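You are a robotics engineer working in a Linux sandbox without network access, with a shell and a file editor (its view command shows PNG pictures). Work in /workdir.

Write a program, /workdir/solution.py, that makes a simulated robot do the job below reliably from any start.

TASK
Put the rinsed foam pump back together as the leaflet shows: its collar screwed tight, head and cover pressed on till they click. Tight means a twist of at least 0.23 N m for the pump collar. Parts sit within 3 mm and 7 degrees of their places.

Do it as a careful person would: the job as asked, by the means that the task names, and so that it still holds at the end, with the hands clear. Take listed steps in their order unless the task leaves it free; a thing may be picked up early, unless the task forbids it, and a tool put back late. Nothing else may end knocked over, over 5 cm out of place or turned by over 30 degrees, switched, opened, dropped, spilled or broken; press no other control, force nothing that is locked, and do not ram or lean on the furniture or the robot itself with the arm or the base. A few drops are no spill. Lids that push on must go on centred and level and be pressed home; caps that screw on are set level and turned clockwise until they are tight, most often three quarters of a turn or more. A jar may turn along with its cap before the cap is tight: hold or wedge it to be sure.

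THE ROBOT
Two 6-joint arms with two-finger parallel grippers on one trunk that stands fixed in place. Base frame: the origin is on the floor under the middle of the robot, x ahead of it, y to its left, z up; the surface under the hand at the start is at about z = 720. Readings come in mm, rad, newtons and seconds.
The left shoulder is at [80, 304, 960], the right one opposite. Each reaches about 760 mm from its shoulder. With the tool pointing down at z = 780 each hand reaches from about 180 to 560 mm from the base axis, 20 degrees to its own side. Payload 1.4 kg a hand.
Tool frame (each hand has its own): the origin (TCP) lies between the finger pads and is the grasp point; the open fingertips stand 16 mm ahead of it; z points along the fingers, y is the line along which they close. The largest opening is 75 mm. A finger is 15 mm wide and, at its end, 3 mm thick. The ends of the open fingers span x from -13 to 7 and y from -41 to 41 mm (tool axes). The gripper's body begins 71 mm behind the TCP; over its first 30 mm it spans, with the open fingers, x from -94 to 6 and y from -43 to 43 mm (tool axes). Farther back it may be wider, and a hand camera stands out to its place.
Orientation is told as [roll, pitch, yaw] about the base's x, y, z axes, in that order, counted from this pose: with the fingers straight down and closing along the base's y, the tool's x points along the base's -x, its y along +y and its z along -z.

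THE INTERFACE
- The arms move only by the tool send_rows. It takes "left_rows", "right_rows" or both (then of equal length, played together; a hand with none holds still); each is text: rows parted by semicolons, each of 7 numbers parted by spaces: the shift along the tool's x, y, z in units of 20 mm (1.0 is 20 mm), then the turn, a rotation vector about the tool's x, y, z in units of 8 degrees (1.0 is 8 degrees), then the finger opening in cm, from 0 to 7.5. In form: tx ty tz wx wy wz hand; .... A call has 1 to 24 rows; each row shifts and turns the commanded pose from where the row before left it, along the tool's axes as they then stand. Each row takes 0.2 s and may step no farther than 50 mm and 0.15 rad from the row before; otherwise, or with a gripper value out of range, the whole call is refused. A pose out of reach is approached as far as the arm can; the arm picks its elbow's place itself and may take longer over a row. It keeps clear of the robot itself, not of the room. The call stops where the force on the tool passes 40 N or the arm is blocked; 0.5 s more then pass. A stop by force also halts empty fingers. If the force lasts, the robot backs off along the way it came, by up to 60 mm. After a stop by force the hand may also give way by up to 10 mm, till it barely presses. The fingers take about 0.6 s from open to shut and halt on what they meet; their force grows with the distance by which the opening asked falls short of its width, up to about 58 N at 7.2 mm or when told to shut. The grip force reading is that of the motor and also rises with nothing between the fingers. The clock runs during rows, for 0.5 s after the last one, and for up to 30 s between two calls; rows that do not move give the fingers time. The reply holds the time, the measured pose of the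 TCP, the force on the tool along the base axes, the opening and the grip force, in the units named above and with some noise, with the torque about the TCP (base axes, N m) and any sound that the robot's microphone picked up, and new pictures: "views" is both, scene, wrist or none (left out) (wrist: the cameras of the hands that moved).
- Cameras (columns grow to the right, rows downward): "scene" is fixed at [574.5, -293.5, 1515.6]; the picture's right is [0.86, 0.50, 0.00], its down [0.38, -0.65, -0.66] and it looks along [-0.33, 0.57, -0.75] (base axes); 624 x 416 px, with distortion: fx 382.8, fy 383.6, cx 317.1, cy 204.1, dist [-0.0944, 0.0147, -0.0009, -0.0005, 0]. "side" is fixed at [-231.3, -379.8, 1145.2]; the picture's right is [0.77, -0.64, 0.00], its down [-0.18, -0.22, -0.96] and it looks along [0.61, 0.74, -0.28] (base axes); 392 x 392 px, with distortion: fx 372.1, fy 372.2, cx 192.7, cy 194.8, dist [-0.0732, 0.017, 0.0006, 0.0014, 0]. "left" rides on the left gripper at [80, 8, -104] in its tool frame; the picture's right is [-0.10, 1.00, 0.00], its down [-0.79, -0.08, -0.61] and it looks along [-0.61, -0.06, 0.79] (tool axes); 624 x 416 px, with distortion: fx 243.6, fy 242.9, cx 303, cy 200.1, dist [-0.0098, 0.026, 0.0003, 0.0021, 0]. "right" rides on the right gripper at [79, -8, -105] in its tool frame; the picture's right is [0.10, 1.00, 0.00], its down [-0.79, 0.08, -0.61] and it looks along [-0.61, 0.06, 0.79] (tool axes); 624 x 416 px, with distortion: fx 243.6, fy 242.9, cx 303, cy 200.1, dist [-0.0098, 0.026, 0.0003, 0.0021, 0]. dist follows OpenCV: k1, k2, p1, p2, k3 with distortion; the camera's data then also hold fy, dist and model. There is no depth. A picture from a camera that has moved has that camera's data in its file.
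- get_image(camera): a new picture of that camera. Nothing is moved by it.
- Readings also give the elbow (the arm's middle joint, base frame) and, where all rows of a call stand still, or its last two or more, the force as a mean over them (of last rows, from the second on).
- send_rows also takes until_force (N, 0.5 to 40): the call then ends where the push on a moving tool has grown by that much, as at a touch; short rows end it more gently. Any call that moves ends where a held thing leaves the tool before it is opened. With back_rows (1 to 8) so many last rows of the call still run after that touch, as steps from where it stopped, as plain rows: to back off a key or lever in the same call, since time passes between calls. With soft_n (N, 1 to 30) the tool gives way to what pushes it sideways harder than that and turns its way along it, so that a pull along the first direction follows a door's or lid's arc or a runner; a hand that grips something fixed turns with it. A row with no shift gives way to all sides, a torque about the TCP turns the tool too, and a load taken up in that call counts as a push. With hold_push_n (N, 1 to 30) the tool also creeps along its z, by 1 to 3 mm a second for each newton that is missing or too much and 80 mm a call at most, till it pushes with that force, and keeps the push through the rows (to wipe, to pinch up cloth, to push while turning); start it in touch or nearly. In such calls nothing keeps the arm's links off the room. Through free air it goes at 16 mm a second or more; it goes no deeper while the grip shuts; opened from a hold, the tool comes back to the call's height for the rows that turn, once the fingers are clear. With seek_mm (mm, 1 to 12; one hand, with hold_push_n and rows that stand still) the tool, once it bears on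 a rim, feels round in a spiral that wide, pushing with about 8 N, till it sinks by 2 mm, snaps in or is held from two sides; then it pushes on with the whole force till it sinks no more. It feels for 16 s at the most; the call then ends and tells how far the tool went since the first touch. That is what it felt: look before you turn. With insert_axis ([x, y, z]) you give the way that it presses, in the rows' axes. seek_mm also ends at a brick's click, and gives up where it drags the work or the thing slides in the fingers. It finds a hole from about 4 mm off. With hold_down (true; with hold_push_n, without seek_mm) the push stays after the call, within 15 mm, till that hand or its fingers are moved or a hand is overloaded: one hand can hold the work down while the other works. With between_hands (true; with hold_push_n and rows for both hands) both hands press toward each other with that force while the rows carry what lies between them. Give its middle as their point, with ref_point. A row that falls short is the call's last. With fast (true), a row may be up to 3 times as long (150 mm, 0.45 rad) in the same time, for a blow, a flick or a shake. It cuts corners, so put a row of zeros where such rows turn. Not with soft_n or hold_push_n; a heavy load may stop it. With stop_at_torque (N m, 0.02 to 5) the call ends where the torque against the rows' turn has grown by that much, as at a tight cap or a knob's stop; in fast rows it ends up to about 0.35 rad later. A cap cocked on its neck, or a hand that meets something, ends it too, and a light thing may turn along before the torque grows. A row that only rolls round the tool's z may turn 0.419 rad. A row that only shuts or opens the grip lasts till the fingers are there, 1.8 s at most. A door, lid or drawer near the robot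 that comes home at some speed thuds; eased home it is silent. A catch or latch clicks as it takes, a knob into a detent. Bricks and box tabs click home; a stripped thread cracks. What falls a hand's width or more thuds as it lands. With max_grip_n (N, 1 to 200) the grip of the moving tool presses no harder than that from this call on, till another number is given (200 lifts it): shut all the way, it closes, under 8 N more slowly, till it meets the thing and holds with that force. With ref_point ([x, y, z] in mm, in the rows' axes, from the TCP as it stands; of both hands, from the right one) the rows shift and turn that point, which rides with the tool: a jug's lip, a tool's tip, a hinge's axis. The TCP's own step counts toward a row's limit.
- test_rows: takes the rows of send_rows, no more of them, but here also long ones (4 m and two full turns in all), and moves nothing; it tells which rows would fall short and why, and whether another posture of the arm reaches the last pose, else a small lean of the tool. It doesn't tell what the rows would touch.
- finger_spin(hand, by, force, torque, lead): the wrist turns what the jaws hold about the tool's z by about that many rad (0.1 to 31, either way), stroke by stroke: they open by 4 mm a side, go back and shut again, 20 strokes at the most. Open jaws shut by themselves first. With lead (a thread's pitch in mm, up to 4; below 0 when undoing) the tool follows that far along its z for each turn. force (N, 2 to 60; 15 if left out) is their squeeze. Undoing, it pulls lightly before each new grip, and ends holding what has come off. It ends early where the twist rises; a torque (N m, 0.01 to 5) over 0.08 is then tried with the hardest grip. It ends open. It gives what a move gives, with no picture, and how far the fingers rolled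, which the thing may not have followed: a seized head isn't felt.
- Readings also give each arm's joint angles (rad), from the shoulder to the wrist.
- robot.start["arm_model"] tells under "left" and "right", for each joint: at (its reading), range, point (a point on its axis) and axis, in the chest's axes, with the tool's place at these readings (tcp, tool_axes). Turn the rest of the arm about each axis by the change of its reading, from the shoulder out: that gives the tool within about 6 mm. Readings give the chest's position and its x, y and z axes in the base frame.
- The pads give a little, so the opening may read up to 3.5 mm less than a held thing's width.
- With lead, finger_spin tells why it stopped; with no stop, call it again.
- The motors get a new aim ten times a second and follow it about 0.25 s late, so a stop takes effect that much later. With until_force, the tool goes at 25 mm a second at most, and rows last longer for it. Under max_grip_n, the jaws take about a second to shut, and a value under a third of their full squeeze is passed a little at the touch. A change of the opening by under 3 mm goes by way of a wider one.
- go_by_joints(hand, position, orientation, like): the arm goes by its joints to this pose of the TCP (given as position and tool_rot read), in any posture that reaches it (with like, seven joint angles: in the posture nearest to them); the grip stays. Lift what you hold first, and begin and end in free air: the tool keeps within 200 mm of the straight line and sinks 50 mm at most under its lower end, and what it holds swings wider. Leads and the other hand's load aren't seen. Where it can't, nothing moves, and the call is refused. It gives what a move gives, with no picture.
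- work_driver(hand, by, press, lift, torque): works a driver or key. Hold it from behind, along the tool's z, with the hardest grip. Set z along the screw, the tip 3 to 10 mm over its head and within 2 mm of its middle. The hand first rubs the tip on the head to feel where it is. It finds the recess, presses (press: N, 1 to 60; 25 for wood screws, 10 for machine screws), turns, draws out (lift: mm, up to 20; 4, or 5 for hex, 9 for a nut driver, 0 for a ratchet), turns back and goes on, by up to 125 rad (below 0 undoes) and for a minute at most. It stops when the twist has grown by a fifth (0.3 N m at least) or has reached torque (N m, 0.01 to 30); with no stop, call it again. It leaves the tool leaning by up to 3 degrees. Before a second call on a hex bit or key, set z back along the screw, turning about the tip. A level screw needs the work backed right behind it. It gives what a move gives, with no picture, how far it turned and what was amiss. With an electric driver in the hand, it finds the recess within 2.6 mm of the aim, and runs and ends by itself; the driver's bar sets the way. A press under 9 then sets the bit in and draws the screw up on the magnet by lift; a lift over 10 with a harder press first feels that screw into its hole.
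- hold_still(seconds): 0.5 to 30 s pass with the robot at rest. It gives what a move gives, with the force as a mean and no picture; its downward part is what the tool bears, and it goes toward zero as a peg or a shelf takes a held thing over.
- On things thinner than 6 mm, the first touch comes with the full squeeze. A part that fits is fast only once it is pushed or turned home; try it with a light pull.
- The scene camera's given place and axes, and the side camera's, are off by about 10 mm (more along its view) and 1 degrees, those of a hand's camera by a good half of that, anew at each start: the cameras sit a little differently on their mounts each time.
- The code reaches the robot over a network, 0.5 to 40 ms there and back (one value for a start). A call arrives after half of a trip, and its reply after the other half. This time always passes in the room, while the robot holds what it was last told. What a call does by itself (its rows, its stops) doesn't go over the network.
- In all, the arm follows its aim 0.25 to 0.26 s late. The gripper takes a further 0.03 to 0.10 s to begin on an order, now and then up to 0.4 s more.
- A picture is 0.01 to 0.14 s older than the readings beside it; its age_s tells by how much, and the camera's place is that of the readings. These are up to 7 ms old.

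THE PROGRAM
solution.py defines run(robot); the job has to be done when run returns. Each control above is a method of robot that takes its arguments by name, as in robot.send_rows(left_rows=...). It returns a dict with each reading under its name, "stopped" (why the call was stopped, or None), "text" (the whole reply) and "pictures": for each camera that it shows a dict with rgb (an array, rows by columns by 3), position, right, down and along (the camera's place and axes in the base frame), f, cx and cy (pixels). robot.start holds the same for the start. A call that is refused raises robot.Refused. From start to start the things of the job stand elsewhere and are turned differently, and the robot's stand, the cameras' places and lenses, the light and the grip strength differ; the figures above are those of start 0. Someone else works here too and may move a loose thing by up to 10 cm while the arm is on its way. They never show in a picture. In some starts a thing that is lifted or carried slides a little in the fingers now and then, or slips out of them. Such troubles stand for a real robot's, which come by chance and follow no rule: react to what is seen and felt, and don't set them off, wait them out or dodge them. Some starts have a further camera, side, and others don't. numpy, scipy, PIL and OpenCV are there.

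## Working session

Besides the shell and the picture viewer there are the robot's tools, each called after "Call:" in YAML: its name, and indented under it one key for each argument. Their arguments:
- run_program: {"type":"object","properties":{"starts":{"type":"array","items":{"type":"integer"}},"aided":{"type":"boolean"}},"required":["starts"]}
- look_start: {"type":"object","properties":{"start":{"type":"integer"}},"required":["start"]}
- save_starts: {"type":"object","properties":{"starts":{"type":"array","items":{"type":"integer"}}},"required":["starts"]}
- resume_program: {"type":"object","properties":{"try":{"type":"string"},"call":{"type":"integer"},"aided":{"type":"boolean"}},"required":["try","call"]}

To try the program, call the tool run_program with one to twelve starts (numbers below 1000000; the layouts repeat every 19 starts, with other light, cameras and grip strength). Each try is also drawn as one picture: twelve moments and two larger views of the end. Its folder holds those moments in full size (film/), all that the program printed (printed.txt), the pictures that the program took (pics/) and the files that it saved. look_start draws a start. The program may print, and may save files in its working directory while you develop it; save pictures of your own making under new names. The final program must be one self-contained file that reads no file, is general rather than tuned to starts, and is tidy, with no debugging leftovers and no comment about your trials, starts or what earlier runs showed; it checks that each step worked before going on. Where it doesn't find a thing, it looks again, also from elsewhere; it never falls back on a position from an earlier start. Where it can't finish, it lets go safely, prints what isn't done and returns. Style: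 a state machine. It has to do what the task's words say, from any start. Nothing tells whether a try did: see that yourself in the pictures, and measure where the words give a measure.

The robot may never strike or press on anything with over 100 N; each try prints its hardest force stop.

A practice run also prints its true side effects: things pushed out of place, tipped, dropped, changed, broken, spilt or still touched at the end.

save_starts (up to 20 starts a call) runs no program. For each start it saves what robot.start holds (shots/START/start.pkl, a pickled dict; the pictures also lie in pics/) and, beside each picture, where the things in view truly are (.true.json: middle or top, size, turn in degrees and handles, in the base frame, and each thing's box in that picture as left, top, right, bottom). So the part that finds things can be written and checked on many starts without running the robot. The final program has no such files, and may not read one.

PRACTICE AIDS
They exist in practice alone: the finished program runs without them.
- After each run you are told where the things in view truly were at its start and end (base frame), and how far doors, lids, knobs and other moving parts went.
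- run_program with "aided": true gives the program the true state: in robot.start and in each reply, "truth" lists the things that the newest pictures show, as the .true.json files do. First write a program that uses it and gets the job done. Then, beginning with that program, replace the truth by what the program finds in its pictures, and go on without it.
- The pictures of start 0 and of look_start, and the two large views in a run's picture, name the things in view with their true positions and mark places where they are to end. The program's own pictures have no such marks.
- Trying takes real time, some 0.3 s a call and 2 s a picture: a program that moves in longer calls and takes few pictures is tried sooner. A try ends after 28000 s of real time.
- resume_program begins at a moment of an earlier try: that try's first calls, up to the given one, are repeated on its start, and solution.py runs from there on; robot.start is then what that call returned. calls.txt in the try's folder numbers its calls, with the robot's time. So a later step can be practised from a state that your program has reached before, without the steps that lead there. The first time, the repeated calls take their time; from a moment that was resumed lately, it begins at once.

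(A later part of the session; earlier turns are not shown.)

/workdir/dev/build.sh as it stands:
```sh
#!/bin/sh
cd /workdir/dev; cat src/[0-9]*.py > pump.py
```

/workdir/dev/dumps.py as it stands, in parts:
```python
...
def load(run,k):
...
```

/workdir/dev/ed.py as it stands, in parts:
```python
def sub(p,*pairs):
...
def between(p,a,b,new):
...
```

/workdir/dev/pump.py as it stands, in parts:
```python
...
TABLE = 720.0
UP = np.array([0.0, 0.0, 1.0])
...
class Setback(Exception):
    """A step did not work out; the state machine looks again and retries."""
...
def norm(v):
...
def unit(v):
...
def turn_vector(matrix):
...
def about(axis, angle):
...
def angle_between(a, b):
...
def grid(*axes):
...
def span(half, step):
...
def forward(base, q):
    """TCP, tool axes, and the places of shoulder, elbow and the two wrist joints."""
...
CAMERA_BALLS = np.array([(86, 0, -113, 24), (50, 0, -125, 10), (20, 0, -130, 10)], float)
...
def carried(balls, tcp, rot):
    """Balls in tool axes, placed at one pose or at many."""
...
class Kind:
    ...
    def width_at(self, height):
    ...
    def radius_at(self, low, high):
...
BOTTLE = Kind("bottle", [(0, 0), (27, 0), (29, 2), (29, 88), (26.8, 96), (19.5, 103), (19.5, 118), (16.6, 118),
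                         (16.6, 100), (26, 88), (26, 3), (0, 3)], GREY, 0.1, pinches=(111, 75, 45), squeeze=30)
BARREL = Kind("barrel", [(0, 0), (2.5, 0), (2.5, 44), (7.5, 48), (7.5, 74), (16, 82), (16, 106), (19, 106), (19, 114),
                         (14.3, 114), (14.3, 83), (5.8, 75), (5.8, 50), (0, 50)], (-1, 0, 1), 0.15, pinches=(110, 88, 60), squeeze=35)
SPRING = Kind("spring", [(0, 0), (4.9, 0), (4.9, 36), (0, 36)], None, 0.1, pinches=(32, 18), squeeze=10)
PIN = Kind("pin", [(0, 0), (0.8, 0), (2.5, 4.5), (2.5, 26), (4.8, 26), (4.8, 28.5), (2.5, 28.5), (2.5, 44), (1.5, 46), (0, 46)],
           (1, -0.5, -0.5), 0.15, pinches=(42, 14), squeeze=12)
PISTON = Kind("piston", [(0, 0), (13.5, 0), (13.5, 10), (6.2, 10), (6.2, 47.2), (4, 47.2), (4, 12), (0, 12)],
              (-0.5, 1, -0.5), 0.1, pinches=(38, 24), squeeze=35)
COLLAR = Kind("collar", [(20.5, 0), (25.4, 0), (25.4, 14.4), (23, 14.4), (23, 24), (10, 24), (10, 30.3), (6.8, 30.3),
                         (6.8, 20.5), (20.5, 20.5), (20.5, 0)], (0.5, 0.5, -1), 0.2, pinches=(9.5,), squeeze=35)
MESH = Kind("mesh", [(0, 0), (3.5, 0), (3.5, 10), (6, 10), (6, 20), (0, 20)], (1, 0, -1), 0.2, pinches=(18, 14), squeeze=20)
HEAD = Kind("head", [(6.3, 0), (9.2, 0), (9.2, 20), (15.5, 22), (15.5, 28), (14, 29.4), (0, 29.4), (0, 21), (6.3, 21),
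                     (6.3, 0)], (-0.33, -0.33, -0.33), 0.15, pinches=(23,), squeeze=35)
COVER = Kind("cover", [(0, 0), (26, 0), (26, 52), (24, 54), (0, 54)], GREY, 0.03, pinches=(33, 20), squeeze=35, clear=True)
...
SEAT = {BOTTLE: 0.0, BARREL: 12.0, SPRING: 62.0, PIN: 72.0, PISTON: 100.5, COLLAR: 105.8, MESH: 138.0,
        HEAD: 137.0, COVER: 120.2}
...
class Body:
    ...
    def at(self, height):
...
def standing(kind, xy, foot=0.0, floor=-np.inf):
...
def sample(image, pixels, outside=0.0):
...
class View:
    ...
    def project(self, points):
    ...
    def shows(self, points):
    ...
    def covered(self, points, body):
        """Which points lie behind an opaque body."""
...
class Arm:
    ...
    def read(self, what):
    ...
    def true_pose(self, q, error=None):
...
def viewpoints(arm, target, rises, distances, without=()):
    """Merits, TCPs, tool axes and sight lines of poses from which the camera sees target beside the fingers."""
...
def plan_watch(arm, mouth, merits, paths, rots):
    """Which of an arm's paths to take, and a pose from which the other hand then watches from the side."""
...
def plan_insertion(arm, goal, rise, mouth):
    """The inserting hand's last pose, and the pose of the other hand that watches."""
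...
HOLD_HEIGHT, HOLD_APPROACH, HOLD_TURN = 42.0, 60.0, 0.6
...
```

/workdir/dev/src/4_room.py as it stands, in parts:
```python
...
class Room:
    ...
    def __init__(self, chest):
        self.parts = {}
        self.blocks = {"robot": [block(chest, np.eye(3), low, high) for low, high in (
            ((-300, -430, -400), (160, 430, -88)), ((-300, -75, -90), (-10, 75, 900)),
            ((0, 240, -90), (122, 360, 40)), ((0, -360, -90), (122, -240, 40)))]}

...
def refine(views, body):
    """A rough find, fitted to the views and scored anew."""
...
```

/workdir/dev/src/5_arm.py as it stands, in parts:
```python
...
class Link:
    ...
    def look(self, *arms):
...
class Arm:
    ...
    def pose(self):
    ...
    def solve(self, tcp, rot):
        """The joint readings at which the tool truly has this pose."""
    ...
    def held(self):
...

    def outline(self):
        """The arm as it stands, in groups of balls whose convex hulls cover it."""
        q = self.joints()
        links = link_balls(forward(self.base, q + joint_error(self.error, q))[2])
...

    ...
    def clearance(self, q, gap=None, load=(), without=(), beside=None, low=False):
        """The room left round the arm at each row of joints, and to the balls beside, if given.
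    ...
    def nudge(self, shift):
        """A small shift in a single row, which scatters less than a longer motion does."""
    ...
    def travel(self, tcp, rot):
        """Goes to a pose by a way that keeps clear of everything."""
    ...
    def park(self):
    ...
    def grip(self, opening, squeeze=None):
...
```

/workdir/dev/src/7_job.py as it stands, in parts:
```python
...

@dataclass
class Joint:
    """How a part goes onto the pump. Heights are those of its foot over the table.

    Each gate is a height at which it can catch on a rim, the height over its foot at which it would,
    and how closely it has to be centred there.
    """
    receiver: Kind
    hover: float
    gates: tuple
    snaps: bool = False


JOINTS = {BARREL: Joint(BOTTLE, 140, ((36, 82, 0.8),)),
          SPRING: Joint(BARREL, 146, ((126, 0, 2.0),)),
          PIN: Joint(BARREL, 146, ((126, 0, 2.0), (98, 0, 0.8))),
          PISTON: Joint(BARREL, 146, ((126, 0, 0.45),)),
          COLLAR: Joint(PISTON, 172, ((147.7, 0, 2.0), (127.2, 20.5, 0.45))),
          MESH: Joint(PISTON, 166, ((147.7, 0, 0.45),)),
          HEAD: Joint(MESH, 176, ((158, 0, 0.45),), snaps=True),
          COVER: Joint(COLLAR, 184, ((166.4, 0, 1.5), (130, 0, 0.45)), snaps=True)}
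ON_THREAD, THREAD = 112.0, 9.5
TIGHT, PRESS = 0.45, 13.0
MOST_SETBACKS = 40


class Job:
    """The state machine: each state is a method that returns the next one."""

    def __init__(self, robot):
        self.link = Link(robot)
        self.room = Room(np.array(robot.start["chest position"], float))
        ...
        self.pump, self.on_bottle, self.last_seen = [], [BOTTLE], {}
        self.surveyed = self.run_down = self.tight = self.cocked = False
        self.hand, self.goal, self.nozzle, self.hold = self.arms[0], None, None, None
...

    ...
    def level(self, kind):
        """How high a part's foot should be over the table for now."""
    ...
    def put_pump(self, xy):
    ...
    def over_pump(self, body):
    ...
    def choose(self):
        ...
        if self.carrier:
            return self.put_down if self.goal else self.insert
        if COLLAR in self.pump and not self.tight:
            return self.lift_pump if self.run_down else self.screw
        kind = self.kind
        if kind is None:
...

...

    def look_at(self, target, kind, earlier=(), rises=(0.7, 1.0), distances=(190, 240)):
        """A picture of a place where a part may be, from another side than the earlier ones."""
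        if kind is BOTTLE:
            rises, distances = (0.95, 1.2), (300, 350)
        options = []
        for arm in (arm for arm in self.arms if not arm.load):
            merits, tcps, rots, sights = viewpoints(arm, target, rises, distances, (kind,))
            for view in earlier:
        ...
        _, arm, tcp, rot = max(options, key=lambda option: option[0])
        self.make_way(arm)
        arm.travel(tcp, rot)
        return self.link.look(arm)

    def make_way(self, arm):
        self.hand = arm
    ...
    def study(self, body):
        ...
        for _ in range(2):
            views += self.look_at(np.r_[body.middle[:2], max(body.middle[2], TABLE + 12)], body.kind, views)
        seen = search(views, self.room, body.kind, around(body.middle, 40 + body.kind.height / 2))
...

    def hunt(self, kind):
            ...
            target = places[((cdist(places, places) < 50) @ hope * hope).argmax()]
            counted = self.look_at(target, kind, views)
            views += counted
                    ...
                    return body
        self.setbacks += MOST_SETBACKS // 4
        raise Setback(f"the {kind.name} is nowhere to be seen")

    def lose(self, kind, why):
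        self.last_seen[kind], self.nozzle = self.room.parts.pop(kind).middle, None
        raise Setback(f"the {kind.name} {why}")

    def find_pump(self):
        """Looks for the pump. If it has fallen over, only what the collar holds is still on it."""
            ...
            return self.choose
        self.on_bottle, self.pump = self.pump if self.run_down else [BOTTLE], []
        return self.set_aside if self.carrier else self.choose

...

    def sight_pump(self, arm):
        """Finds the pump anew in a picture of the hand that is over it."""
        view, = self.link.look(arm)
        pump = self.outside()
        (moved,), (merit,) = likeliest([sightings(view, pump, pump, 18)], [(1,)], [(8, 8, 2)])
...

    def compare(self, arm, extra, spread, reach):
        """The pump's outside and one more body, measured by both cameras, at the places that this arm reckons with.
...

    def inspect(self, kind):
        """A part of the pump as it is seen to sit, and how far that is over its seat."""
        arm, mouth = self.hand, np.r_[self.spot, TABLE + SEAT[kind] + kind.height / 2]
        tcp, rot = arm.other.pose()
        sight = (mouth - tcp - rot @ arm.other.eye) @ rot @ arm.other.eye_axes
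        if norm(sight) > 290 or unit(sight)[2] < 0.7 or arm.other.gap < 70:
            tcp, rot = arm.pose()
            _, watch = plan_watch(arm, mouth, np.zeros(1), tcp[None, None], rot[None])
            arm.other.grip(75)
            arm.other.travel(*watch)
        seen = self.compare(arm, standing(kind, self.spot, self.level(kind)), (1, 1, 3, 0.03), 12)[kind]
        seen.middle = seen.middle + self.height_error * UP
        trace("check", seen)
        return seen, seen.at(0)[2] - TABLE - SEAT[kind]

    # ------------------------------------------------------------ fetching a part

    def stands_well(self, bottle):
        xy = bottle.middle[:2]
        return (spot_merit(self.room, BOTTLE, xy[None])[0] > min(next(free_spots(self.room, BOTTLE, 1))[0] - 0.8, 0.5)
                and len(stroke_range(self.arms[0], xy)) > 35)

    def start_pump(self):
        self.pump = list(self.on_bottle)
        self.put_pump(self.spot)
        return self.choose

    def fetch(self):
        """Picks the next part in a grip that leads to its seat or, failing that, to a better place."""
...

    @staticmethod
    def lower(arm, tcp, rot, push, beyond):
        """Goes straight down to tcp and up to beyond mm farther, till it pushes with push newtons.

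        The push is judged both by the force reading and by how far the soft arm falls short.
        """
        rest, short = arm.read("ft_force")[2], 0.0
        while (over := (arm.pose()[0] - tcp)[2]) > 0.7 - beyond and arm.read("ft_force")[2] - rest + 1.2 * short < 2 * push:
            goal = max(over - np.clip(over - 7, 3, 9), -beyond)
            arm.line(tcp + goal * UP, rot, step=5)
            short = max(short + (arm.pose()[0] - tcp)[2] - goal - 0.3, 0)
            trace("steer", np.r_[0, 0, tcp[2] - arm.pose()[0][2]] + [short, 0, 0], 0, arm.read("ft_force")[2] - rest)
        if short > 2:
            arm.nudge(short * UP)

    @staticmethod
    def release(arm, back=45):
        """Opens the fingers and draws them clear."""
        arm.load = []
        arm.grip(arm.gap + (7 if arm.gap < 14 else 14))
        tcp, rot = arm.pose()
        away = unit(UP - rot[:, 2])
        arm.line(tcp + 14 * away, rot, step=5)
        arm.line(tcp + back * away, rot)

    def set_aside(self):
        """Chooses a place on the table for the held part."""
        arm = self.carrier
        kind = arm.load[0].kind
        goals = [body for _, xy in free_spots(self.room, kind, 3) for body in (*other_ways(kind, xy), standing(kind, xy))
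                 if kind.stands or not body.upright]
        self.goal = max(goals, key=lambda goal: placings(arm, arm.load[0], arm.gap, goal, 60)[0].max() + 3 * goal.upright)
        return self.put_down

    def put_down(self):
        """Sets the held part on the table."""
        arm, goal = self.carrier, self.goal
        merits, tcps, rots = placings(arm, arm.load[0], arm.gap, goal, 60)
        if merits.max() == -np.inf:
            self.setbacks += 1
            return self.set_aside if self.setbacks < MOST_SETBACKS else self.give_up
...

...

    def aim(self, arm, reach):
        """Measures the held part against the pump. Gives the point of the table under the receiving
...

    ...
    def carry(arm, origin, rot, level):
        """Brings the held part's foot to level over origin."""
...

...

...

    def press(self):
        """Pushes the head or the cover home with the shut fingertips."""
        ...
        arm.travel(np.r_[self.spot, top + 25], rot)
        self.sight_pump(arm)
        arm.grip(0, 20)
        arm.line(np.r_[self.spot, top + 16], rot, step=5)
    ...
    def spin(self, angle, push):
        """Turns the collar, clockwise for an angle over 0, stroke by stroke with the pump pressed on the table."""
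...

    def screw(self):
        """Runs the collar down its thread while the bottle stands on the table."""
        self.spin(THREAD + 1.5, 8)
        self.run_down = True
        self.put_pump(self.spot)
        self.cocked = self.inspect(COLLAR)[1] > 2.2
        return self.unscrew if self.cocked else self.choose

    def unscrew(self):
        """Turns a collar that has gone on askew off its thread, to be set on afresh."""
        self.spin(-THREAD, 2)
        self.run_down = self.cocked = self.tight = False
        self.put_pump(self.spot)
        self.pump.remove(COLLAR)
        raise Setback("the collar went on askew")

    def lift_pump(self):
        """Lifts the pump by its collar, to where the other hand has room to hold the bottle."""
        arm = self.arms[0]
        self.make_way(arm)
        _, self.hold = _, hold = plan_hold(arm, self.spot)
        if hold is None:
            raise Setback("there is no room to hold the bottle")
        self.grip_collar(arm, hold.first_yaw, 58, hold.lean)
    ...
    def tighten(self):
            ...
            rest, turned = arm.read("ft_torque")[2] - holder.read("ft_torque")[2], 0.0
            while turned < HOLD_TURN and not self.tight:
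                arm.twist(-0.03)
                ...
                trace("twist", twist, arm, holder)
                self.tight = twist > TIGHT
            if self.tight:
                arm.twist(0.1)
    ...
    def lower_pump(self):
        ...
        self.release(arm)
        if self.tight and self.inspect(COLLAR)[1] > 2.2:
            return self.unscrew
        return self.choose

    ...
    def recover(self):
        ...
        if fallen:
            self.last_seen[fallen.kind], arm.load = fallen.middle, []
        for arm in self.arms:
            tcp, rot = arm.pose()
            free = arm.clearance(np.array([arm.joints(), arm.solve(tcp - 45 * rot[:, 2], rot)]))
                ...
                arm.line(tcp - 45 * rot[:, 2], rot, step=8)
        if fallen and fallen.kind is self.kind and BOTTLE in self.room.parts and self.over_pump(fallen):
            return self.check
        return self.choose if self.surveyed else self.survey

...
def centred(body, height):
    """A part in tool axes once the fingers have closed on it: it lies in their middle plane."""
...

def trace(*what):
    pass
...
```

```bash
cd /workdir; grep -n -B8 -A8 "no clear way" runs/034_start0/log.txt | cut -c1-200; grep -A22 "^INSERT collar" runs/034_start0/log.txt | cut -c1-260;  grep -A12 "^INSERT collar" runs/034_start3/log.txt | cut -c1-260; grep -A12 "^INSERT collar" runs/034_start7/log.txt | cut -c1-260
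```

```text
90-  spun [ -0.2  -3.9 126.7] [ 0.6 -1.6 10. ] 0.09
91-  spun [  1.2  -0.9 125.3] [-1.  -0.9  9.5] 0.05
92-  spun [  3.5  -2.1 123.6] [-1.4 -1.4  9.4] 0.08
93-  040_seen_collar l d[-3.6 -0.6 -0.1] s2.02 tilt0 T[  2.4 -10.    5. ] 0
94-  gap 49.6 50.8
95-  spun [ -1.4  -2.6 126. ] [-0.3 -0.2  8.4] 0.07
96-  spun [  0.2  -3.2 125.6] [-0.1 -1.   9.1] 0.02
97-  spun [  4.2  -8.9 125.7] [ 2.1 -4.1 10.3] 0.03
98:setback: the right arm has no clear way
99-RECOVER mesh call395 real1047 sim627
100-LIFT_PUMP mesh call397 real1050 sim631
101-  041_seen_collar l d[ 1.9 -1.   0.2] s1.97 tilt0 T[ 3.5 -9.9  0.2] 0
102-  gap 49.7 50.8
103-HOLD_BOTTLE mesh call406 real1080 sim652
104-  042_hold_bottle r d[ 3.  -0.3  6.8] s0.50 tilt0 T[ 9.9 -8.2  3.9] 2
105-  gap 57.5 58.0
106-TIGHTEN mesh call413 real1129 sim667
INSERT collar call271 real729 sim454
  031_cmp_collar m1.2/0.7/1.8/0.7 foot175.3 d[ 0.3 -0.2] tilt1.4 lift2.5 bot0.32 bar0.84 pis0.84 col0.89 T foot176 d[3. 1.] tilt1
  032_cmp_collar m0.7/0.7/1.2/0.7 foot152.8 d[ 0.4 -1.3] tilt0.2 lift2.4 bot0.41 bar0.72 pis0.77 col0.85 T foot154 d[3. 0.] tilt2
    steer 1.3/5.1/1 0.8/3.5/-1 0.7/1.9/1 0.3/-0.3/0 1.1/-1.5/-1
  033_cmp_collar m1.0/0.7/0.8/0.7 foot131.7 d[-0.1 -1.9] tilt1.5 lift1.5 bot0.44 bar0.69 pis0.00 col0.91 T foot133 d[1. 0.] tilt2
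    steer 1.7/4.5/0 0.7/2.1/0 0.3/1.1/0 0.4/0.6/2 0.6/-1.2/3 0.6/-1.5/4 0.8/-1.7/6 1.0/-1.9/6
  caught
  034_cmp_collar m1.0/0.7/0.8/0.7 foot133.2 d[0.2 1.6] tilt1.3 lift2.0 bot0.50 bar0.69 pis0.57 col0.91 T foot134 d[1. 2.] tilt2
    steer 1.5/6.0/1 1.6/5.3/0 0.8/4.5/-0 0.5/3.2/-0 0.4/2.7/0 0.1/1.1/-0 0.6/-0.5/2 0.4/-0.6/3 1.0/-1.2/5 0.6/-1.5/7
  caught
  035_cmp_collar m1.1/0.7/0.8/0.7 foot132.8 d[0.6 1.3] tilt0.5 lift1.9 bot0.43 bar0.69 pis0.57 col0.88 T foot134 d[2. 1.] tilt2
    steer 0.9/5.6/-1 1.3/4.9/-0 0.8/3.9/1 1.0/2.7/-0 0.8/1.3/-1 0.4/1.1/0 0.5/-0.4/1 0.3/-0.9/2 0.2/-1.2/3 1.4/-1.1/5
  caught
  036_cmp_collar m1.0/0.7/0.9/0.7 foot132.1 d[ 0.5 -1.1] tilt0.8 lift1.5 bot0.42 bar0.62 pis0.20 col0.91 T foot134 d[ 1. -1.] tilt2
    steer 1.1/4.9/0 0.5/4.7/0 1.9/4.0/0 0.4/1.9/1 0.3/-0.3/0 0.3/-1.6/2 0.6/-1.8/2 1.0/-2.2/0 0.0/5.0/1 0.5/2.8/1 0.4/-0.0/-1 1.1/-1.0/4 1.9/-0.8/2 2.6/-1.0/4 3.4/-0.9/3 4.2/-0.9/3 4.8/-1.0/6
CHECK collar call348 real879 sim534
  037_cmp_collar m1.2/0.8/0.5/0.7 CHECK 4.6 tilt1.7 bot0.41 bar0.00 pis0.84 col0.88 T 6.0 tilt0
SCREW mesh call349 real882 sim535
  038_seen_collar l d[ 0.9 -0.4  0. ] s2.18 tilt0 T[ 3.6 -8.7  0.1] 0
  gap 49.8 50.8
  spun [ -1.9  -2.8 127.5] [2.8 0.2 9.5] 0.08
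  spun [  0.2  -3.  126.4] [-2.1  2.2  9.5] 0.09
  spun [  1.7  -1.9 125.2] [-3.1 -0.8  8.5] 0.07
INSERT collar call246 real669 sim420
  031_cmp_collar m1.6/0.7/1.6/0.8 foot171.4 d[-2.2  0.3] tilt1.3 lift0.6 bot0.66 bar0.84 pis0.77 col0.64 T foot173 d[-1.  2.] tilt1
  032_cmp_collar m1.3/0.7/1.4/0.8 foot153.3 d[-0.1  0.3] tilt1.1 lift2.2 bot0.64 bar0.61 pis0.81 col0.89 T foot155 d[1. 1.] tilt1
    steer 0.5/5.6/1 0.7/3.8/0 1.3/2.4/1 0.8/0.1/0 0.6/-0.9/1
  033_cmp_collar m1.4/0.7/0.9/0.8 foot131.4 d[-1.5  0.6] tilt1.0 lift2.2 bot0.74 bar0.55 pis0.43 col0.89 T foot134 d[1. 1.] tilt2
    steer 1.7/4.2/0 2.2/3.6/-0 0.2/-0.1/-0 0.7/-0.4/1 0.1/-2.0/2 1.6/-2.3/3 0.8/-2.3/5 4.7/12.0/2 8.8/11.4/8
CHECK collar call276 real744 sim462
  034_cmp_collar m1.2/0.8/0.4/0.7 CHECK 15.8 tilt4.2 bot0.77 bar0.00 pis0.29 col0.62 T 21.0 tilt12
setback: the collar is not seated
RECOVER collar call277 real748 sim463
FETCH collar call279 real753 sim468
  grip l pinch9 play22 aside0 lean0.00 m1.6 
  035_pick_collar l d[ 2.2 -0.5  0.3] s0.64 tilt4 T[-0.8 -6.3 -5. ] 12
--
INSERT collar call292 real772 sim487
  037_cmp_collar m1.7/0.6/1.6/0.7 foot176.0 d[2.5 0.7] tilt6.9 lift0.2 bot0.66 bar0.91 pis0.84 col0.80 T foot177 d[4. 1.] tilt9
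  038_cmp_collar m1.3/0.7/1.6/0.8 foot162.5 d[-0.2  0.4] tilt0.3 lift1.0 bot0.73 bar0.81 pis0.87 col0.81 T foot164 d[2. 1.] tilt2
  039_cmp_collar m1.2/0.7/1.3/0.8 foot152.0 d[-0.7 -0.6] tilt0.2 lift0.8 bot0.75 bar0.66 pis0.79 col0.82 T foot154 d[ 1. -1.] tilt2
    steer 0.8/4.3/1 0.3/3.0/1 0.7/1.0/1 0.6/-0.1/0 0.4/-2.1/0
  040_cmp_collar m1.4/0.7/0.9/0.8 foot132.5 d[ 1.5 -0. ] tilt0.2 lift0.7 bot0.82 bar0.43 pis0.67 col0.84 T foot135 d[2. 0.] tilt2
    steer 1.5/5.3/1 0.7/3.0/-0 1.0/0.8/-0 0.9/0.7/-0 0.4/1.0/0 1.2/0.1/-0 0.8/-2.0/2 0.0/5.7/-1 0.0/2.9/-1 0.1/0.3/-2 0.1/-1.7/-0
CHECK collar call323 real838 sim526
  041_cmp_collar m1.7/0.8/0.8/0.8 CHECK 4.7 tilt0.5 bot0.84 bar0.00 pis0.83 col0.93 T 6.0 tilt0
SCREW mesh call324 real842 sim526
  042_seen_collar l d[ 1.  -0.2  0. ] s2.35 tilt0 T[-2.3 -5.3  0.1] 0
  gap 49.9 50.8
  spun [ -1.4  -2.  126.2] [-2.1  0.7  7.9] 0.08
INSERT collar call230 real631 sim386
  028_cmp_collar m1.6/0.7/2.2/0.8 foot174.1 d[-2.4 -0.3] tilt1.2 lift2.0 bot0.75 bar0.80 pis0.69 col0.90 T foot175 d[-1.  1.] tilt1
  029_cmp_collar m1.2/0.7/1.9/0.8 foot152.6 d[ 0.8 -1.6] tilt0.5 lift2.1 bot0.70 bar0.68 pis0.70 col0.93 T foot153 d[ 2. -1.] tilt2
    steer 1.8/4.9/-0 1.6/3.1/0 0.3/0.6/0 1.5/-0.8/-0
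  030_cmp_collar m1.3/0.7/1.2/0.8 foot132.8 d[ 0.3 -1.3] tilt0.5 lift1.3 bot0.72 bar0.68 pis0.00 col0.94 T foot134 d[1. 0.] tilt2
    steer 1.3/5.6/1 0.9/3.7/-0 0.7/1.9/0 0.7/-0.0/1 0.5/-1.6/2 0.8/-1.7/4 0.6/-1.9/4 0.2/-2.0/5
  caught
  031_cmp_collar m1.3/0.7/1.1/0.8 foot132.5 d[-0.6  1.1] tilt0.2 lift1.0 bot0.73 bar0.76 pis0.00 col0.93 T foot134 d[-1.  2.] tilt2
    steer 1.2/5.3/-0 1.1/4.1/1 0.6/2.8/0 0.2/1.8/1 0.5/1.2/0 0.5/0.3/0 0.5/0.5/-0 0.4/0.5/0 0.6/-1.6/0 1.3/-2.0/1 1.0/8.3/-1 0.0/3.9/1 1.2/2.5/0 1.8/0.3/-0 2.0/-1.5/1
CHECK collar call275 real735 sim440
  032_cmp_collar m1.6/0.8/0.7/0.8 CHECK 4.0 tilt1.4 bot0.81 bar0.00 pis0.86 col0.89 T 6.0 tilt0
SCREW mesh call276 real740 sim441
  033_seen_collar l d[-0.6  1.3  0.1] s2.43 tilt0 T[-1.8 -8.3  0.2] 0
```

```bash
cd /workdir; cat dev/t_dry.py; cat dev/both.sh
```

```text
"""Dry run of the whole state machine on a kinematic stand-in, vision stubbed."""
import os; os.environ['OMP_NUM_THREADS']=os.environ['OPENBLAS_NUM_THREADS']='1'
from t_top import *; import pump,io,contextlib,traceback
def dry(s,change=None):
    job=setup(s); rb=job.link.robot; job.surveyed=True; o=[]; t0=time.time(); pump.MOST_SETBACKS=4
    if change: change(job)
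    class V: pass
    job.link.look=lambda *arms:[V() for a in arms]
    pump.best_shift=lambda v,b,s,**k:replace(b,score=1); pump.refine=lambda v,b:b
    pump.sightings=lambda *a:None; pump.likeliest=lambda *a:(np.zeros((1,3)),[1.0])
    pump.search=lambda v,room,kind,region:room.parts.get(kind)
    def nozzle(v,b): return np.array([np.cos(s),np.sin(s),0])
    pump.find_nozzle=nozzle
    class V:
        eye=np.zeros(3)
        def shows(s,p): return False
    def compare(arm,extra,spread,reach): return {**{b.kind:replace(b,score=1) for b in job.outside()},extra.kind:replace(extra,score=1)}
    job.compare=compare
    def trace(what,*a):
        if what=='grip':
            g=a[0]; rb.w={g.arm.name:g.width}
            if a[1] or g.merit<1.3 or g.arm.side<0: o.append('%s:%s p%d o%d l%.1f m%.1f%s'%(g.body.kind.name[:3],g.arm.name[0],g.pinch,g.play,angle_between(-g.rot[:,2],g.body.axis),g.merit,' SHIFT' if a[1] else ''))
        if what=='twist': rb.r['left_ft_torque']=np.add(rb.r['left_ft_torque'],[0,0,0.1])
        if what=='check': job.link.snaps=job.presses
    pump.trace=trace
    pr=job.pinch_round
    def pinch_round(arm,kind,sq): rb.w[arm.name]=2*kind.radius; pr(arm,kind,sq)
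    job.pinch_round=pinch_round
    rel=job.release
    def release(arm,*a): rel(arm,*a); rb.w={}
    job.release=release; job.survey=job.choose
    out=io.StringIO()
    with contextlib.redirect_stdout(out):
        try: job.run()
        except Exception: print(traceback.format_exc())
    return '%s %s | %s calls %d t%.0f'%(s,' | '.join(o),out.getvalue().replace('\nsetback','; ').strip()[:900],rb.n,time.time()-t0)
if __name__=='__main__':
    for s in map(int,sys.argv[1:]): print(dry(s),flush=True)
#!/bin/sh
cd /workdir/dev; sh build.sh; export OMP_NUM_THREADS=1 OPENBLAS_NUM_THREADS=1
python3 $1 0 1 2 3 4 5 6 7 8 9 > /tmp/a.txt 2>&1 &  python3 $1 10 11 12 13 14 15 16 17 18 > /tmp/b.txt 2>&1; wait; cat /tmp/a.txt /tmp/b.txt
```

```bash
cd /workdir/dev; cat > /tmp/a.py <<'E'
exec(open('/workdir/dev/dumps.py').read())
job,d=load('034_start15',20); a=job.arms[0]
q=np.array([-0.79, 0.01, 1.14, -1.56, 1.12, 0.99])
print(a.error, forward(a.base,q)[0]-a.true_pose(q)[0], turn_vector(forward(a.base,q)[1]@a.true_pose(q)[1].T)*57)
tcp,rot,_=forward(a.base,q); print(carried(CAMERA_BALLS,tcp,rot), job.link.reply['chest position'])
E
python3 /tmp/a.py; cat t_top.py
```

```text
[-2.8 -1.9 -0.7 -6.7 -1.7  2.  -1.3  3.4  3.3 -6.6  2.6  0.1  0.4 -0.8 -1.9] [ 0.8 18.7 -5.9] [4.9 3.2 1.5]
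[[194.  165.6 817.7  24. ]
 [199.3 163.5 855.2  10. ]
 [207.5 164.3 884.5  10. ]] [-0.0, -0.0, 960.1]
from t_plan import *
def setup(s):
    S=pickle.load(open(f'surveys/{s}.pkl','rb')); E,P=pickle.load(open(f'surveys/cal{s}.pk','rb')); blocks,parts=pickle.load(open(f'surveys/map{s}.pk','rb'))
    rb=Fake(S[0]); rb.w={}; job=Job(rb); room=job.room; room.blocks=blocks
    for a,e in zip(job.arms,E): a.error=e
    room.parts={k:Body(k,*parts[k.name]) for k in SEAT}
    if s==14: _,_,_,T=survey(s); room.parts[SPRING]=Body(SPRING,T['spring'][0]['c'],UP)
    return job
def top(room,label):
    g=grid(np.arange(700,100,-2.),np.arange(600,-250,-2.)); im=np.zeros((len(g),3),np.uint8)+40
    for z,c in ((723,(90,90,90)),(732,(150,150,150)),(750,(120,200,120)),(790,(80,160,255)),(845,(80,80,255))):
        im[room.distance(np.c_[g,np.full(len(g),z)],('table',))<1.5]=c
    im=im.reshape(300,-1,3).copy()
    for k,b in room.parts.items(): cv2.putText(im,k.name[:3],(int((600-b.middle[1])/2)+4,int((700-b.middle[0])/2)),0,0.35,(255,255,255))
    cv2.putText(im,str(label),(4,16),0,0.6,(0,255,255)); return im
if __name__=='__main__':
    from mont import mont
    mont([top(setup(s).room,s) for s in map(int,sys.argv[1:])],'/tmp/top.png',4)
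```

```bash
cd /workdir/dev; cp -r src src_v3; cat > /tmp/e.py <<'E'
from ed import *
sub('4_room.py',("((-300, -430, -400), (160, 430, -88))","((-300, -430, -400), (167, 430, -88))"))
between('7_job.py','@dataclass\nclass Joint','ON_THREAD, THREAD','''@dataclass
class Gate:
    """A height of a part's foot at which it can catch on a rim.

    It would with what lies tip mm over its foot, unless that is centred to within so many mm. The
    part is measured against the rim while its foot is still lead mm higher.
    """
    level: float
    within: float = 0.45
    tip: float = 0.0
    lead: float = 5.0


@dataclass
class Joint:
    """How a part goes onto the pump. Heights are those of its foot over the table."""
    receiver: Kind
    hover: float
    gates: tuple
    snaps: bool = False


JOINTS = {BARREL: Joint(BOTTLE, 140, (Gate(36, 0.8, tip=82),)),
          SPRING: Joint(BARREL, 146, (Gate(126, 2.0),)),
          PIN: Joint(BARREL, 146, (Gate(98, 0.8, lead=33),)),
          PISTON: Joint(BARREL, 146, (Gate(126),)),
          COLLAR: Joint(PISTON, 172, (Gate(127.2, tip=20.5, lead=24),)),
          MESH: Joint(PISTON, 166, (Gate(147.7),)),
          HEAD: Joint(MESH, 176, (Gate(158),), snaps=True),
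          COVER: Joint(COLLAR, 184, (Gate(166.4, 1.5), Gate(130)), snaps=True)}
''')
sub('7_job.py',
("self.surveyed = self.run_down = self.tight = self.cocked = False","self.surveyed = self.unchecked = self.run_down = self.twisted = self.tight = False"),
("""        if COLLAR in self.pump and not self.tight:
            return self.lift_pump if self.run_down else self.screw
""","""        if self.unchecked:
            return self.check
        if COLLAR in self.pump and not self.tight:
            return self.check_collar if self.run_down else self.screw
"""),
("""        self.make_way(arm)
        arm.travel(tcp, rot)
        return self.link.look(arm)
""","""        self.make_way(arm)
        arm.grip(75)
        arm.travel(tcp, rot)
        return self.link.look(arm)
"""),
("""    def lose(self, kind, why):
        self.last_seen[kind], self.nozzle = self.room.parts.pop(kind).middle, None
""","""    def lose(self, kind, why):
        body = self.room.parts.pop(kind)
        self.last_seen[kind], self.nozzle = body.middle, None
        self.unchecked |= kind is self.kind and self.over_pump(body) and self.link.checked is not kind
""".replace("        self.unchecked |= kind is self.kind and self.over_pump(body) and self.link.checked is not kind\n","")),
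("""        self.setbacks += MOST_SETBACKS // 4
""","""        self.setbacks += MOST_SETBACKS // 4
        self.unchecked = kind is not BOTTLE
"""),
("""        self.on_bottle, self.pump = self.pump if self.run_down else [BOTTLE], []
""","""        self.on_bottle, self.pump, self.unchecked = self.pump if self.run_down else [BOTTLE], [], False
"""))
between('7_job.py','    def inspect(self, kind):','    # ------------------------------------------------------------ fetching','''    def inspect(self, kind):
        """A part of the pump as it is seen to sit, and how far that is over its seat."""
        mouth = np.r_[self.spot, TABLE + SEAT[kind] + kind.height / 2]
        if not self.hand.faces(mouth):
            self.look_at(mouth, SEAT)
        arm = self.hand
        if not arm.other.faces(mouth) or arm.other.gap < 70:
            tcp, rot = arm.pose()
            _, watch = plan_watch(arm, mouth, np.zeros(1), tcp[None, None], rot[None])
            arm.other.grip(75)
            arm.other.travel(*watch)
        seen = self.compare(arm, standing(kind, self.spot, self.level(kind)), (1, 1, 3, 0.03), 12)[kind]
        seen.middle = seen.middle + self.height_error * UP
        trace("check", seen)
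        return seen, seen.at(0)[2] - TABLE - SEAT[kind]

    def peer(self, kind):
        """The spring or the pin as it is seen to sit in the barrel from above, or None."""
        views = self.look_at(np.r_[self.spot, TABLE + 126], SEAT, rises=(1.45,), distances=(160, 190))
        if not views:
            raise Setback("there is no way to look into the barrel")
        self.sight_pump(views[0])
        body = standing(kind, self.spot, SEAT[kind])
        off = find_in_bore(views[0], refine(views, replace(self.room.parts[BARREL], floor=TABLE + 118)), kind)
        trace("peer", views[0], body, off)
        return None if off is None else replace(body, middle=body.middle + off)

''')
sub('7_job.py',
("""    def look_at(self, target, kind, earlier=(), rises=(0.7, 1.0), distances=(190, 240)):
        \"\"\"A picture of a place where a part may be, from another side than the earlier ones.\"\"\"
        if kind is BOTTLE:
""","""    def look_at(self, target, kinds, earlier=(), rises=(0.7, 1.0), distances=(190, 240)):
        \"\"\"A picture of a place where some parts may be, from another side than the earlier ones.\"\"\"
        if kinds == (BOTTLE,):
"""),
("viewpoints(arm, target, rises, distances, (kind,))","viewpoints(arm, target, rises, distances, kinds)"),
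("max(body.middle[2], TABLE + 12)], body.kind, views)","max(body.middle[2], TABLE + 12)], (body.kind,), views)"),
("self.look_at(target, kind, views)","self.look_at(target, (kind,), views)"),
("""    def sight_pump(self, arm):
        \"\"\"Finds the pump anew in a picture of the hand that is over it.\"\"\"
        view, = self.link.look(arm)
""","""    def sight_pump(self, view):
        \"\"\"Finds the pump anew in a picture of the hand that is over it.\"\"\"
"""),
("""        self.sight_pump(arm)
        arm.grip(0, 20)""","""        self.sight_pump(*self.link.look(arm))
        arm.grip(0, 20)"""),
("""        self.sight_pump(arm)
        tcp, rot = collar""","""        self.sight_pump(*self.link.look(arm))
        tcp, rot = collar"""),
("""        The push is judged both by the force reading and by how far the soft arm falls short.
""","""        The push is judged both by the force reading and by how far the soft arm falls short. Gives
        how far over tcp it ended.
"""),
("""            arm.nudge(short * UP)
""","""            arm.nudge(short * UP)
        return over
"""),
("""        away = unit(UP - rot[:, 2])
""","""        ways = np.array([unit(UP - rot[:, 2]), UP])
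        away = ways[np.minimum(arm.clearance(arm.solve(tcp + back * ways, np.array([rot, rot])), without=SEAT), 8).argmax()]
"""))
between('7_job.py','    @staticmethod\n    def steer','    def press(self)','''    @staticmethod
    def steer(arm, origin, gate, floor):
        """Edges the held part down to floor, passing the gate only when centred. False where it catches."""
        tries = stalls = 0
        while stalls < 4:
            miss = origin + (gate.level + gate.tip) * UP - arm.held()[0].at(gate.tip)
            if miss[2] > gate.level - floor:
                return True
            sink = 1.8
            if miss[2] < -0.2 and norm(miss[:2]) > gate.within and tries < 8:
                sink, tries = np.clip(-miss[2] - 1.2, -0.5, sink), tries + (miss[2] > -2.5)
            before = arm.pose()[0][2]
            arm.nudge(np.r_[0.8 * miss[:2], -sink])
            stalls = stalls + 1 if sink > 1.5 and before - arm.pose()[0][2] < 0.7 else max(stalls - 1, 0)
            trace("steer", miss, sink, arm.read("ft_force")[2])
            if arm.read("ft_force")[2] > 9:
                break
        return False

    def seat(self, arm, origin, rot, foot):
        """Takes the held part from its last gate down to foot. False where it jams well above that."""
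        kind = arm.load[0].kind
        if foot > self.level(kind) + 3:
            self.carry(arm, origin, rot, foot + 4)
            self.steer(arm, origin, Gate(foot + 1), foot + 1)
            return True
        tcp, snaps = origin + self.level(kind) * UP - rot @ arm.load[0].at(0), JOINTS[kind].snaps
        self.link.snaps = self.presses = 0
        return self.lower(arm, tcp, rot, *((PRESS, 16) if snaps else (5, 2))) < (13 if snaps else 7)

    def insert(self):
        """Centres the held part on the pump and lowers it in."""
        arm = self.hand = self.carrier
        kind, joint, seat = self.kind, JOINTS[self.kind], self.level(self.kind)
        mouth = np.r_[self.spot, TABLE + SEAT[joint.receiver] + joint.receiver.height]
        (last, rot), watch = plan_insertion(arm, standing(kind, self.spot, seat), joint.hover - seat, mouth)
        foot = (last + rot @ arm.load[0].at(0))[2] - TABLE
        if not self.over_pump(arm.held()[0]):
            arm.other.park()
        arm.travel(last + (joint.hover - foot) * UP, rot)
        arm.other.grip(75)
        arm.other.travel(*watch)
        origin, rot = self.aim(arm, 13)
        if angle_between(arm.held()[0].axis, UP) > 0.08 or kind is BARREL:
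            self.carry(arm, origin, rot, joint.hover - 8)
            origin, rot = self.aim(arm, 6)
        for gate in joint.gates:
            for attempt in range(8):
                self.carry(arm, origin, rot, gate.level + gate.lead)
                origin, rot = self.aim(arm, 4)
                if gate.lead > 8:
                    self.carry(arm, origin, rot, max(gate.level, foot) + 6)
                probe = 0.7 * about(2, 2.4 * attempt)[:, 0] * (attempt > 1)
                if (self.steer(arm, origin + probe, gate, max(gate.level - 2.5, foot))
                        and (gate is not joint.gates[-1] or self.seat(arm, origin, rot, foot))):
                    break
                trace("caught")
            else:
                raise Setback(f"the {kind.name} does not go in")
        self.room.parts[kind], self.unchecked = standing(kind, self.spot, seat), True
        arm.error[11] += 0.7 * self.height_error
        self.release(arm)
        return self.check

    def check(self):
        """Sees whether the part just let go sits as it should."""
        kind, joint = self.kind, JOINTS[self.kind]
        self.room.parts[kind] = placed = standing(kind, self.spot, self.level(kind))
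        if kind in (SPRING, PIN):
            seen, high = self.peer(kind), 0.0
            askew = seen and norm(seen.middle - placed.middle) > 4.5
        else:
            seen, high = self.inspect(kind)
            seen = seen if seen.score > 0.25 else None
            askew = seen and angle_between(seen.axis, UP) > 0.09
        if seen and joint.snaps and (high > 2 or not self.link.snaps) and self.presses < 3:
            return self.press
        self.unchecked = False
        if not seen:
            self.lose(kind, "is not on the pump")
        if askew or high > 2 + self.level(kind) - SEAT[kind]:
            sunk = kind.radius_at(0, 5) < joint.receiver.width_at(joint.receiver.height) / 2
            self.room.parts[kind] = replace(seen, floor=TABLE + sunk * (SEAT[joint.receiver] + joint.receiver.height))
            raise Setback(f"the {kind.name} is not seated")
        self.pump.append(kind)
        self.put_pump(self.spot)
        for arm in self.arms:
            arm.barred = []
        return self.choose

''')
between('7_job.py','    def screw(self):','    def lift_pump','''    def screw(self):
        """Runs the collar down its thread while the bottle stands on the table."""
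        self.spin(THREAD + 1.5, 8)
        self.run_down = True
        self.put_pump(self.spot)
        return self.check_collar

    def check_collar(self):
        """Sees whether the collar has come all the way down, before and after it is twisted tight."""
        if self.inspect(COLLAR)[1] > 1.3:
            return self.unscrew
        self.tight = self.twisted
        return self.choose if self.tight else self.lift_pump

    def unscrew(self):
        """Turns a collar that has gone on askew off its thread, to be set on afresh."""
        self.spin(-THREAD, 2)
        self.run_down = self.twisted = False
        self.put_pump(self.spot)
        self.pump.remove(COLLAR)
        raise Setback("the collar went on askew")

''')
sub('7_job.py',
("while turned < HOLD_TURN and not self.tight:","while turned < HOLD_TURN and not self.twisted:"),
("""                self.tight = twist > TIGHT
            if self.tight:""","""                self.twisted = twist > TIGHT
            if self.twisted:"""),
("""        if self.tight and self.inspect(COLLAR)[1] > 2.2:
            return self.unscrew
""",""),
("""        if fallen and fallen.kind is self.kind and BOTTLE in self.room.parts and self.over_pump(fallen):
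            return self.check
""",""),
("""            self.last_seen[fallen.kind], arm.load = fallen.middle, []
""","""            self.last_seen[fallen.kind], arm.load = fallen.middle, []
            self.unchecked = fallen.kind is self.kind and self.over_pump(fallen)
"""),
("""        body = self.room.parts.pop(kind)
        self.last_seen[kind], self.nozzle = body.middle, None
""","""        self.last_seen[kind], self.nozzle = self.room.parts.pop(kind).middle, None
"""),
("""def trace(*what):""",'''def find_in_bore(view, barrel, kind):
    """How far off the barrel's axis the spring or the pin is seen in its blue bore, or None."""
    places = grid(span(12, 0.5), span(12, 0.5), [0])
    points = barrel.at(SEAT[SPRING] + SPRING.height - SEAT[BARREL]) + places
    keep = (norm(places) < 12) & view.shows(points) & ~view.covered(points, barrel)
    red, _, blue = (sample(plane, view.project(points[keep])) for plane in cv2.split(view.rgb))
    found = red > (1.15 if kind is PIN else 0.8) * blue
    trace("bore", found.sum() / 4, keep.sum() / 4, np.percentile(red / blue, [10, 50, 80, 95, 99]))
    return places[keep][found].mean(0) if found.sum() > 40 else None


def trace(*what):'''))
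sub('5_arm.py',("""    def outline(self):""","""    def faces(self, point):
        \"\"\"Whether a point is well in view of the hand's camera.\"\"\"
        tcp, rot = self.pose()
        sight = (point - tcp - rot @ self.eye) @ rot @ self.eye_axes
        return norm(sight) < 290 and unit(sight)[2] > 0.7

    def outline(self):"""))
E
PYTHONPATH=. python3 /tmp/e.py; sh build.sh; cat > /tmp/a.py <<'E'
exec(open('/workdir/dev/dumps.py').read())
pump.trace=lambda w,*a: w=='bore' and print('   ',*[np.round(x,2) for x in a],end='')
np.set_printoptions(precision=2)
for f in sorted(glob.glob('/workdir/runs/034*/ov/*_seen_spring.jpg')+glob.glob('/workdir/runs/034*/ov/*_seen_pin.jpg')):
    job,d=load(None,f.split('_seen')[0]+'_.pkl'); v,=views(job,d); job.sight_pump(v)
    b=refine([v],replace(job.room.parts[BARREL],floor=TABLE+118)); print(f[18:-4].replace('/ov',''),b.middle-job.room.parts[BARREL].middle,'%.2f'%b.score,end='')
    print(find_in_bore(v,b,SPRING),find_in_bore(v,b,PIN))
E
python3 /tmp/a.py
```

```text
start0/017_seen_spring [ 0.61 -0.41  0.37] 0.68    39.0 320.0 [0.42 0.48 0.73 0.86 0.92]    0.0 320.0 [0.42 0.48 0.73 0.86 0.92][ 1.06 -1.29  0.  ] None
start0/023_seen_pin [-0.53  0.24  0.33] 0.00    48.5 275.25 [0.44 0.48 0.69 1.44 1.95]    31.0 275.25 [0.44 0.48 0.69 1.44 1.95][-0.35 -3.36  0.  ] [-0.4  -3.17  0.  ]
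start1/014_seen_spring [-0.1  0.6  0.3] 0.76    72.5 447.25 [0.39 0.45 0.7  0.92 0.98]    0.0 447.25 [0.39 0.45 0.7  0.92 0.98][-0.98 -0.45  0.  ] None
start1/020_seen_pin [0.12 0.76 0.35] 0.77    103.25 447.25 [0.43 0.46 0.97 1.91 2.31]    76.0 447.25 [0.43 0.46 0.97 1.91 2.31][-1.12 -0.06  0.  ] [-1.04  0.33  0.  ]
start2/014_seen_spring [ 0.28 -1.11  0.83] 0.76    32.0 447.25 [0.39 0.46 0.58 0.82 0.88]    0.0 447.25 [0.39 0.46 0.58 0.82 0.88][-0.73 -0.82  0.  ] None
start2/020_seen_pin [ 0.09 -0.31  0.09] 0.76    94.0 447.25 [0.44 0.47 0.87 1.84 2.35]    73.0 447.25 [0.44 0.47 0.87 1.84 2.35][-0.83 -0.41  0.  ] [-0.81 -0.3   0.  ]
start3/017_seen_spring [-0.2   0.3   0.38] 0.77    47.5 447.25 [0.38 0.46 0.62 0.87 0.91]    0.0 447.25 [0.38 0.46 0.62 0.87 0.91][-0.83 -0.04  0.  ] None
start3/023_seen_pin [-0.61 -0.05  0.15] 0.77    91.75 447.25 [0.42 0.47 0.83 1.76 2.25]    69.25 447.25 [0.42 0.47 0.83 1.76 2.25][-1.32 -0.3   0.  ] [-1.25 -0.19  0.  ]
start5/014_seen_spring [-0.96 -0.23  0.82] 0.77    61.0 447.25 [0.4  0.47 0.61 0.91 0.95]    0.0 447.25 [0.4  0.47 0.61 0.91 0.95][-0.85 -0.74  0.  ] None
start5/020_seen_pin [-0.14  0.39  0.48] 0.77    92.75 447.25 [0.45 0.49 0.85 1.84 2.41]    71.0 447.25 [0.45 0.49 0.85 1.84 2.41][-1.6  -0.95  0.  ] [-1.59 -1.    0.  ]
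start7/014_seen_spring [-0.45 -0.51  0.67] 0.76    49.5 447.25 [0.44 0.48 0.66 0.88 0.91]    0.0 447.25 [0.44 0.48 0.66 0.88 0.91][-0.3  -1.28  0.  ] None
start7/020_seen_pin [-1.18 -0.32  0.91] 0.76    93.5 447.25 [0.46 0.49 0.87 1.85 2.37]    70.5 447.25 [0.46 0.49 0.87 1.85 2.37][-0.54 -0.64  0.  ] [-0.46 -0.49  0.  ]
```

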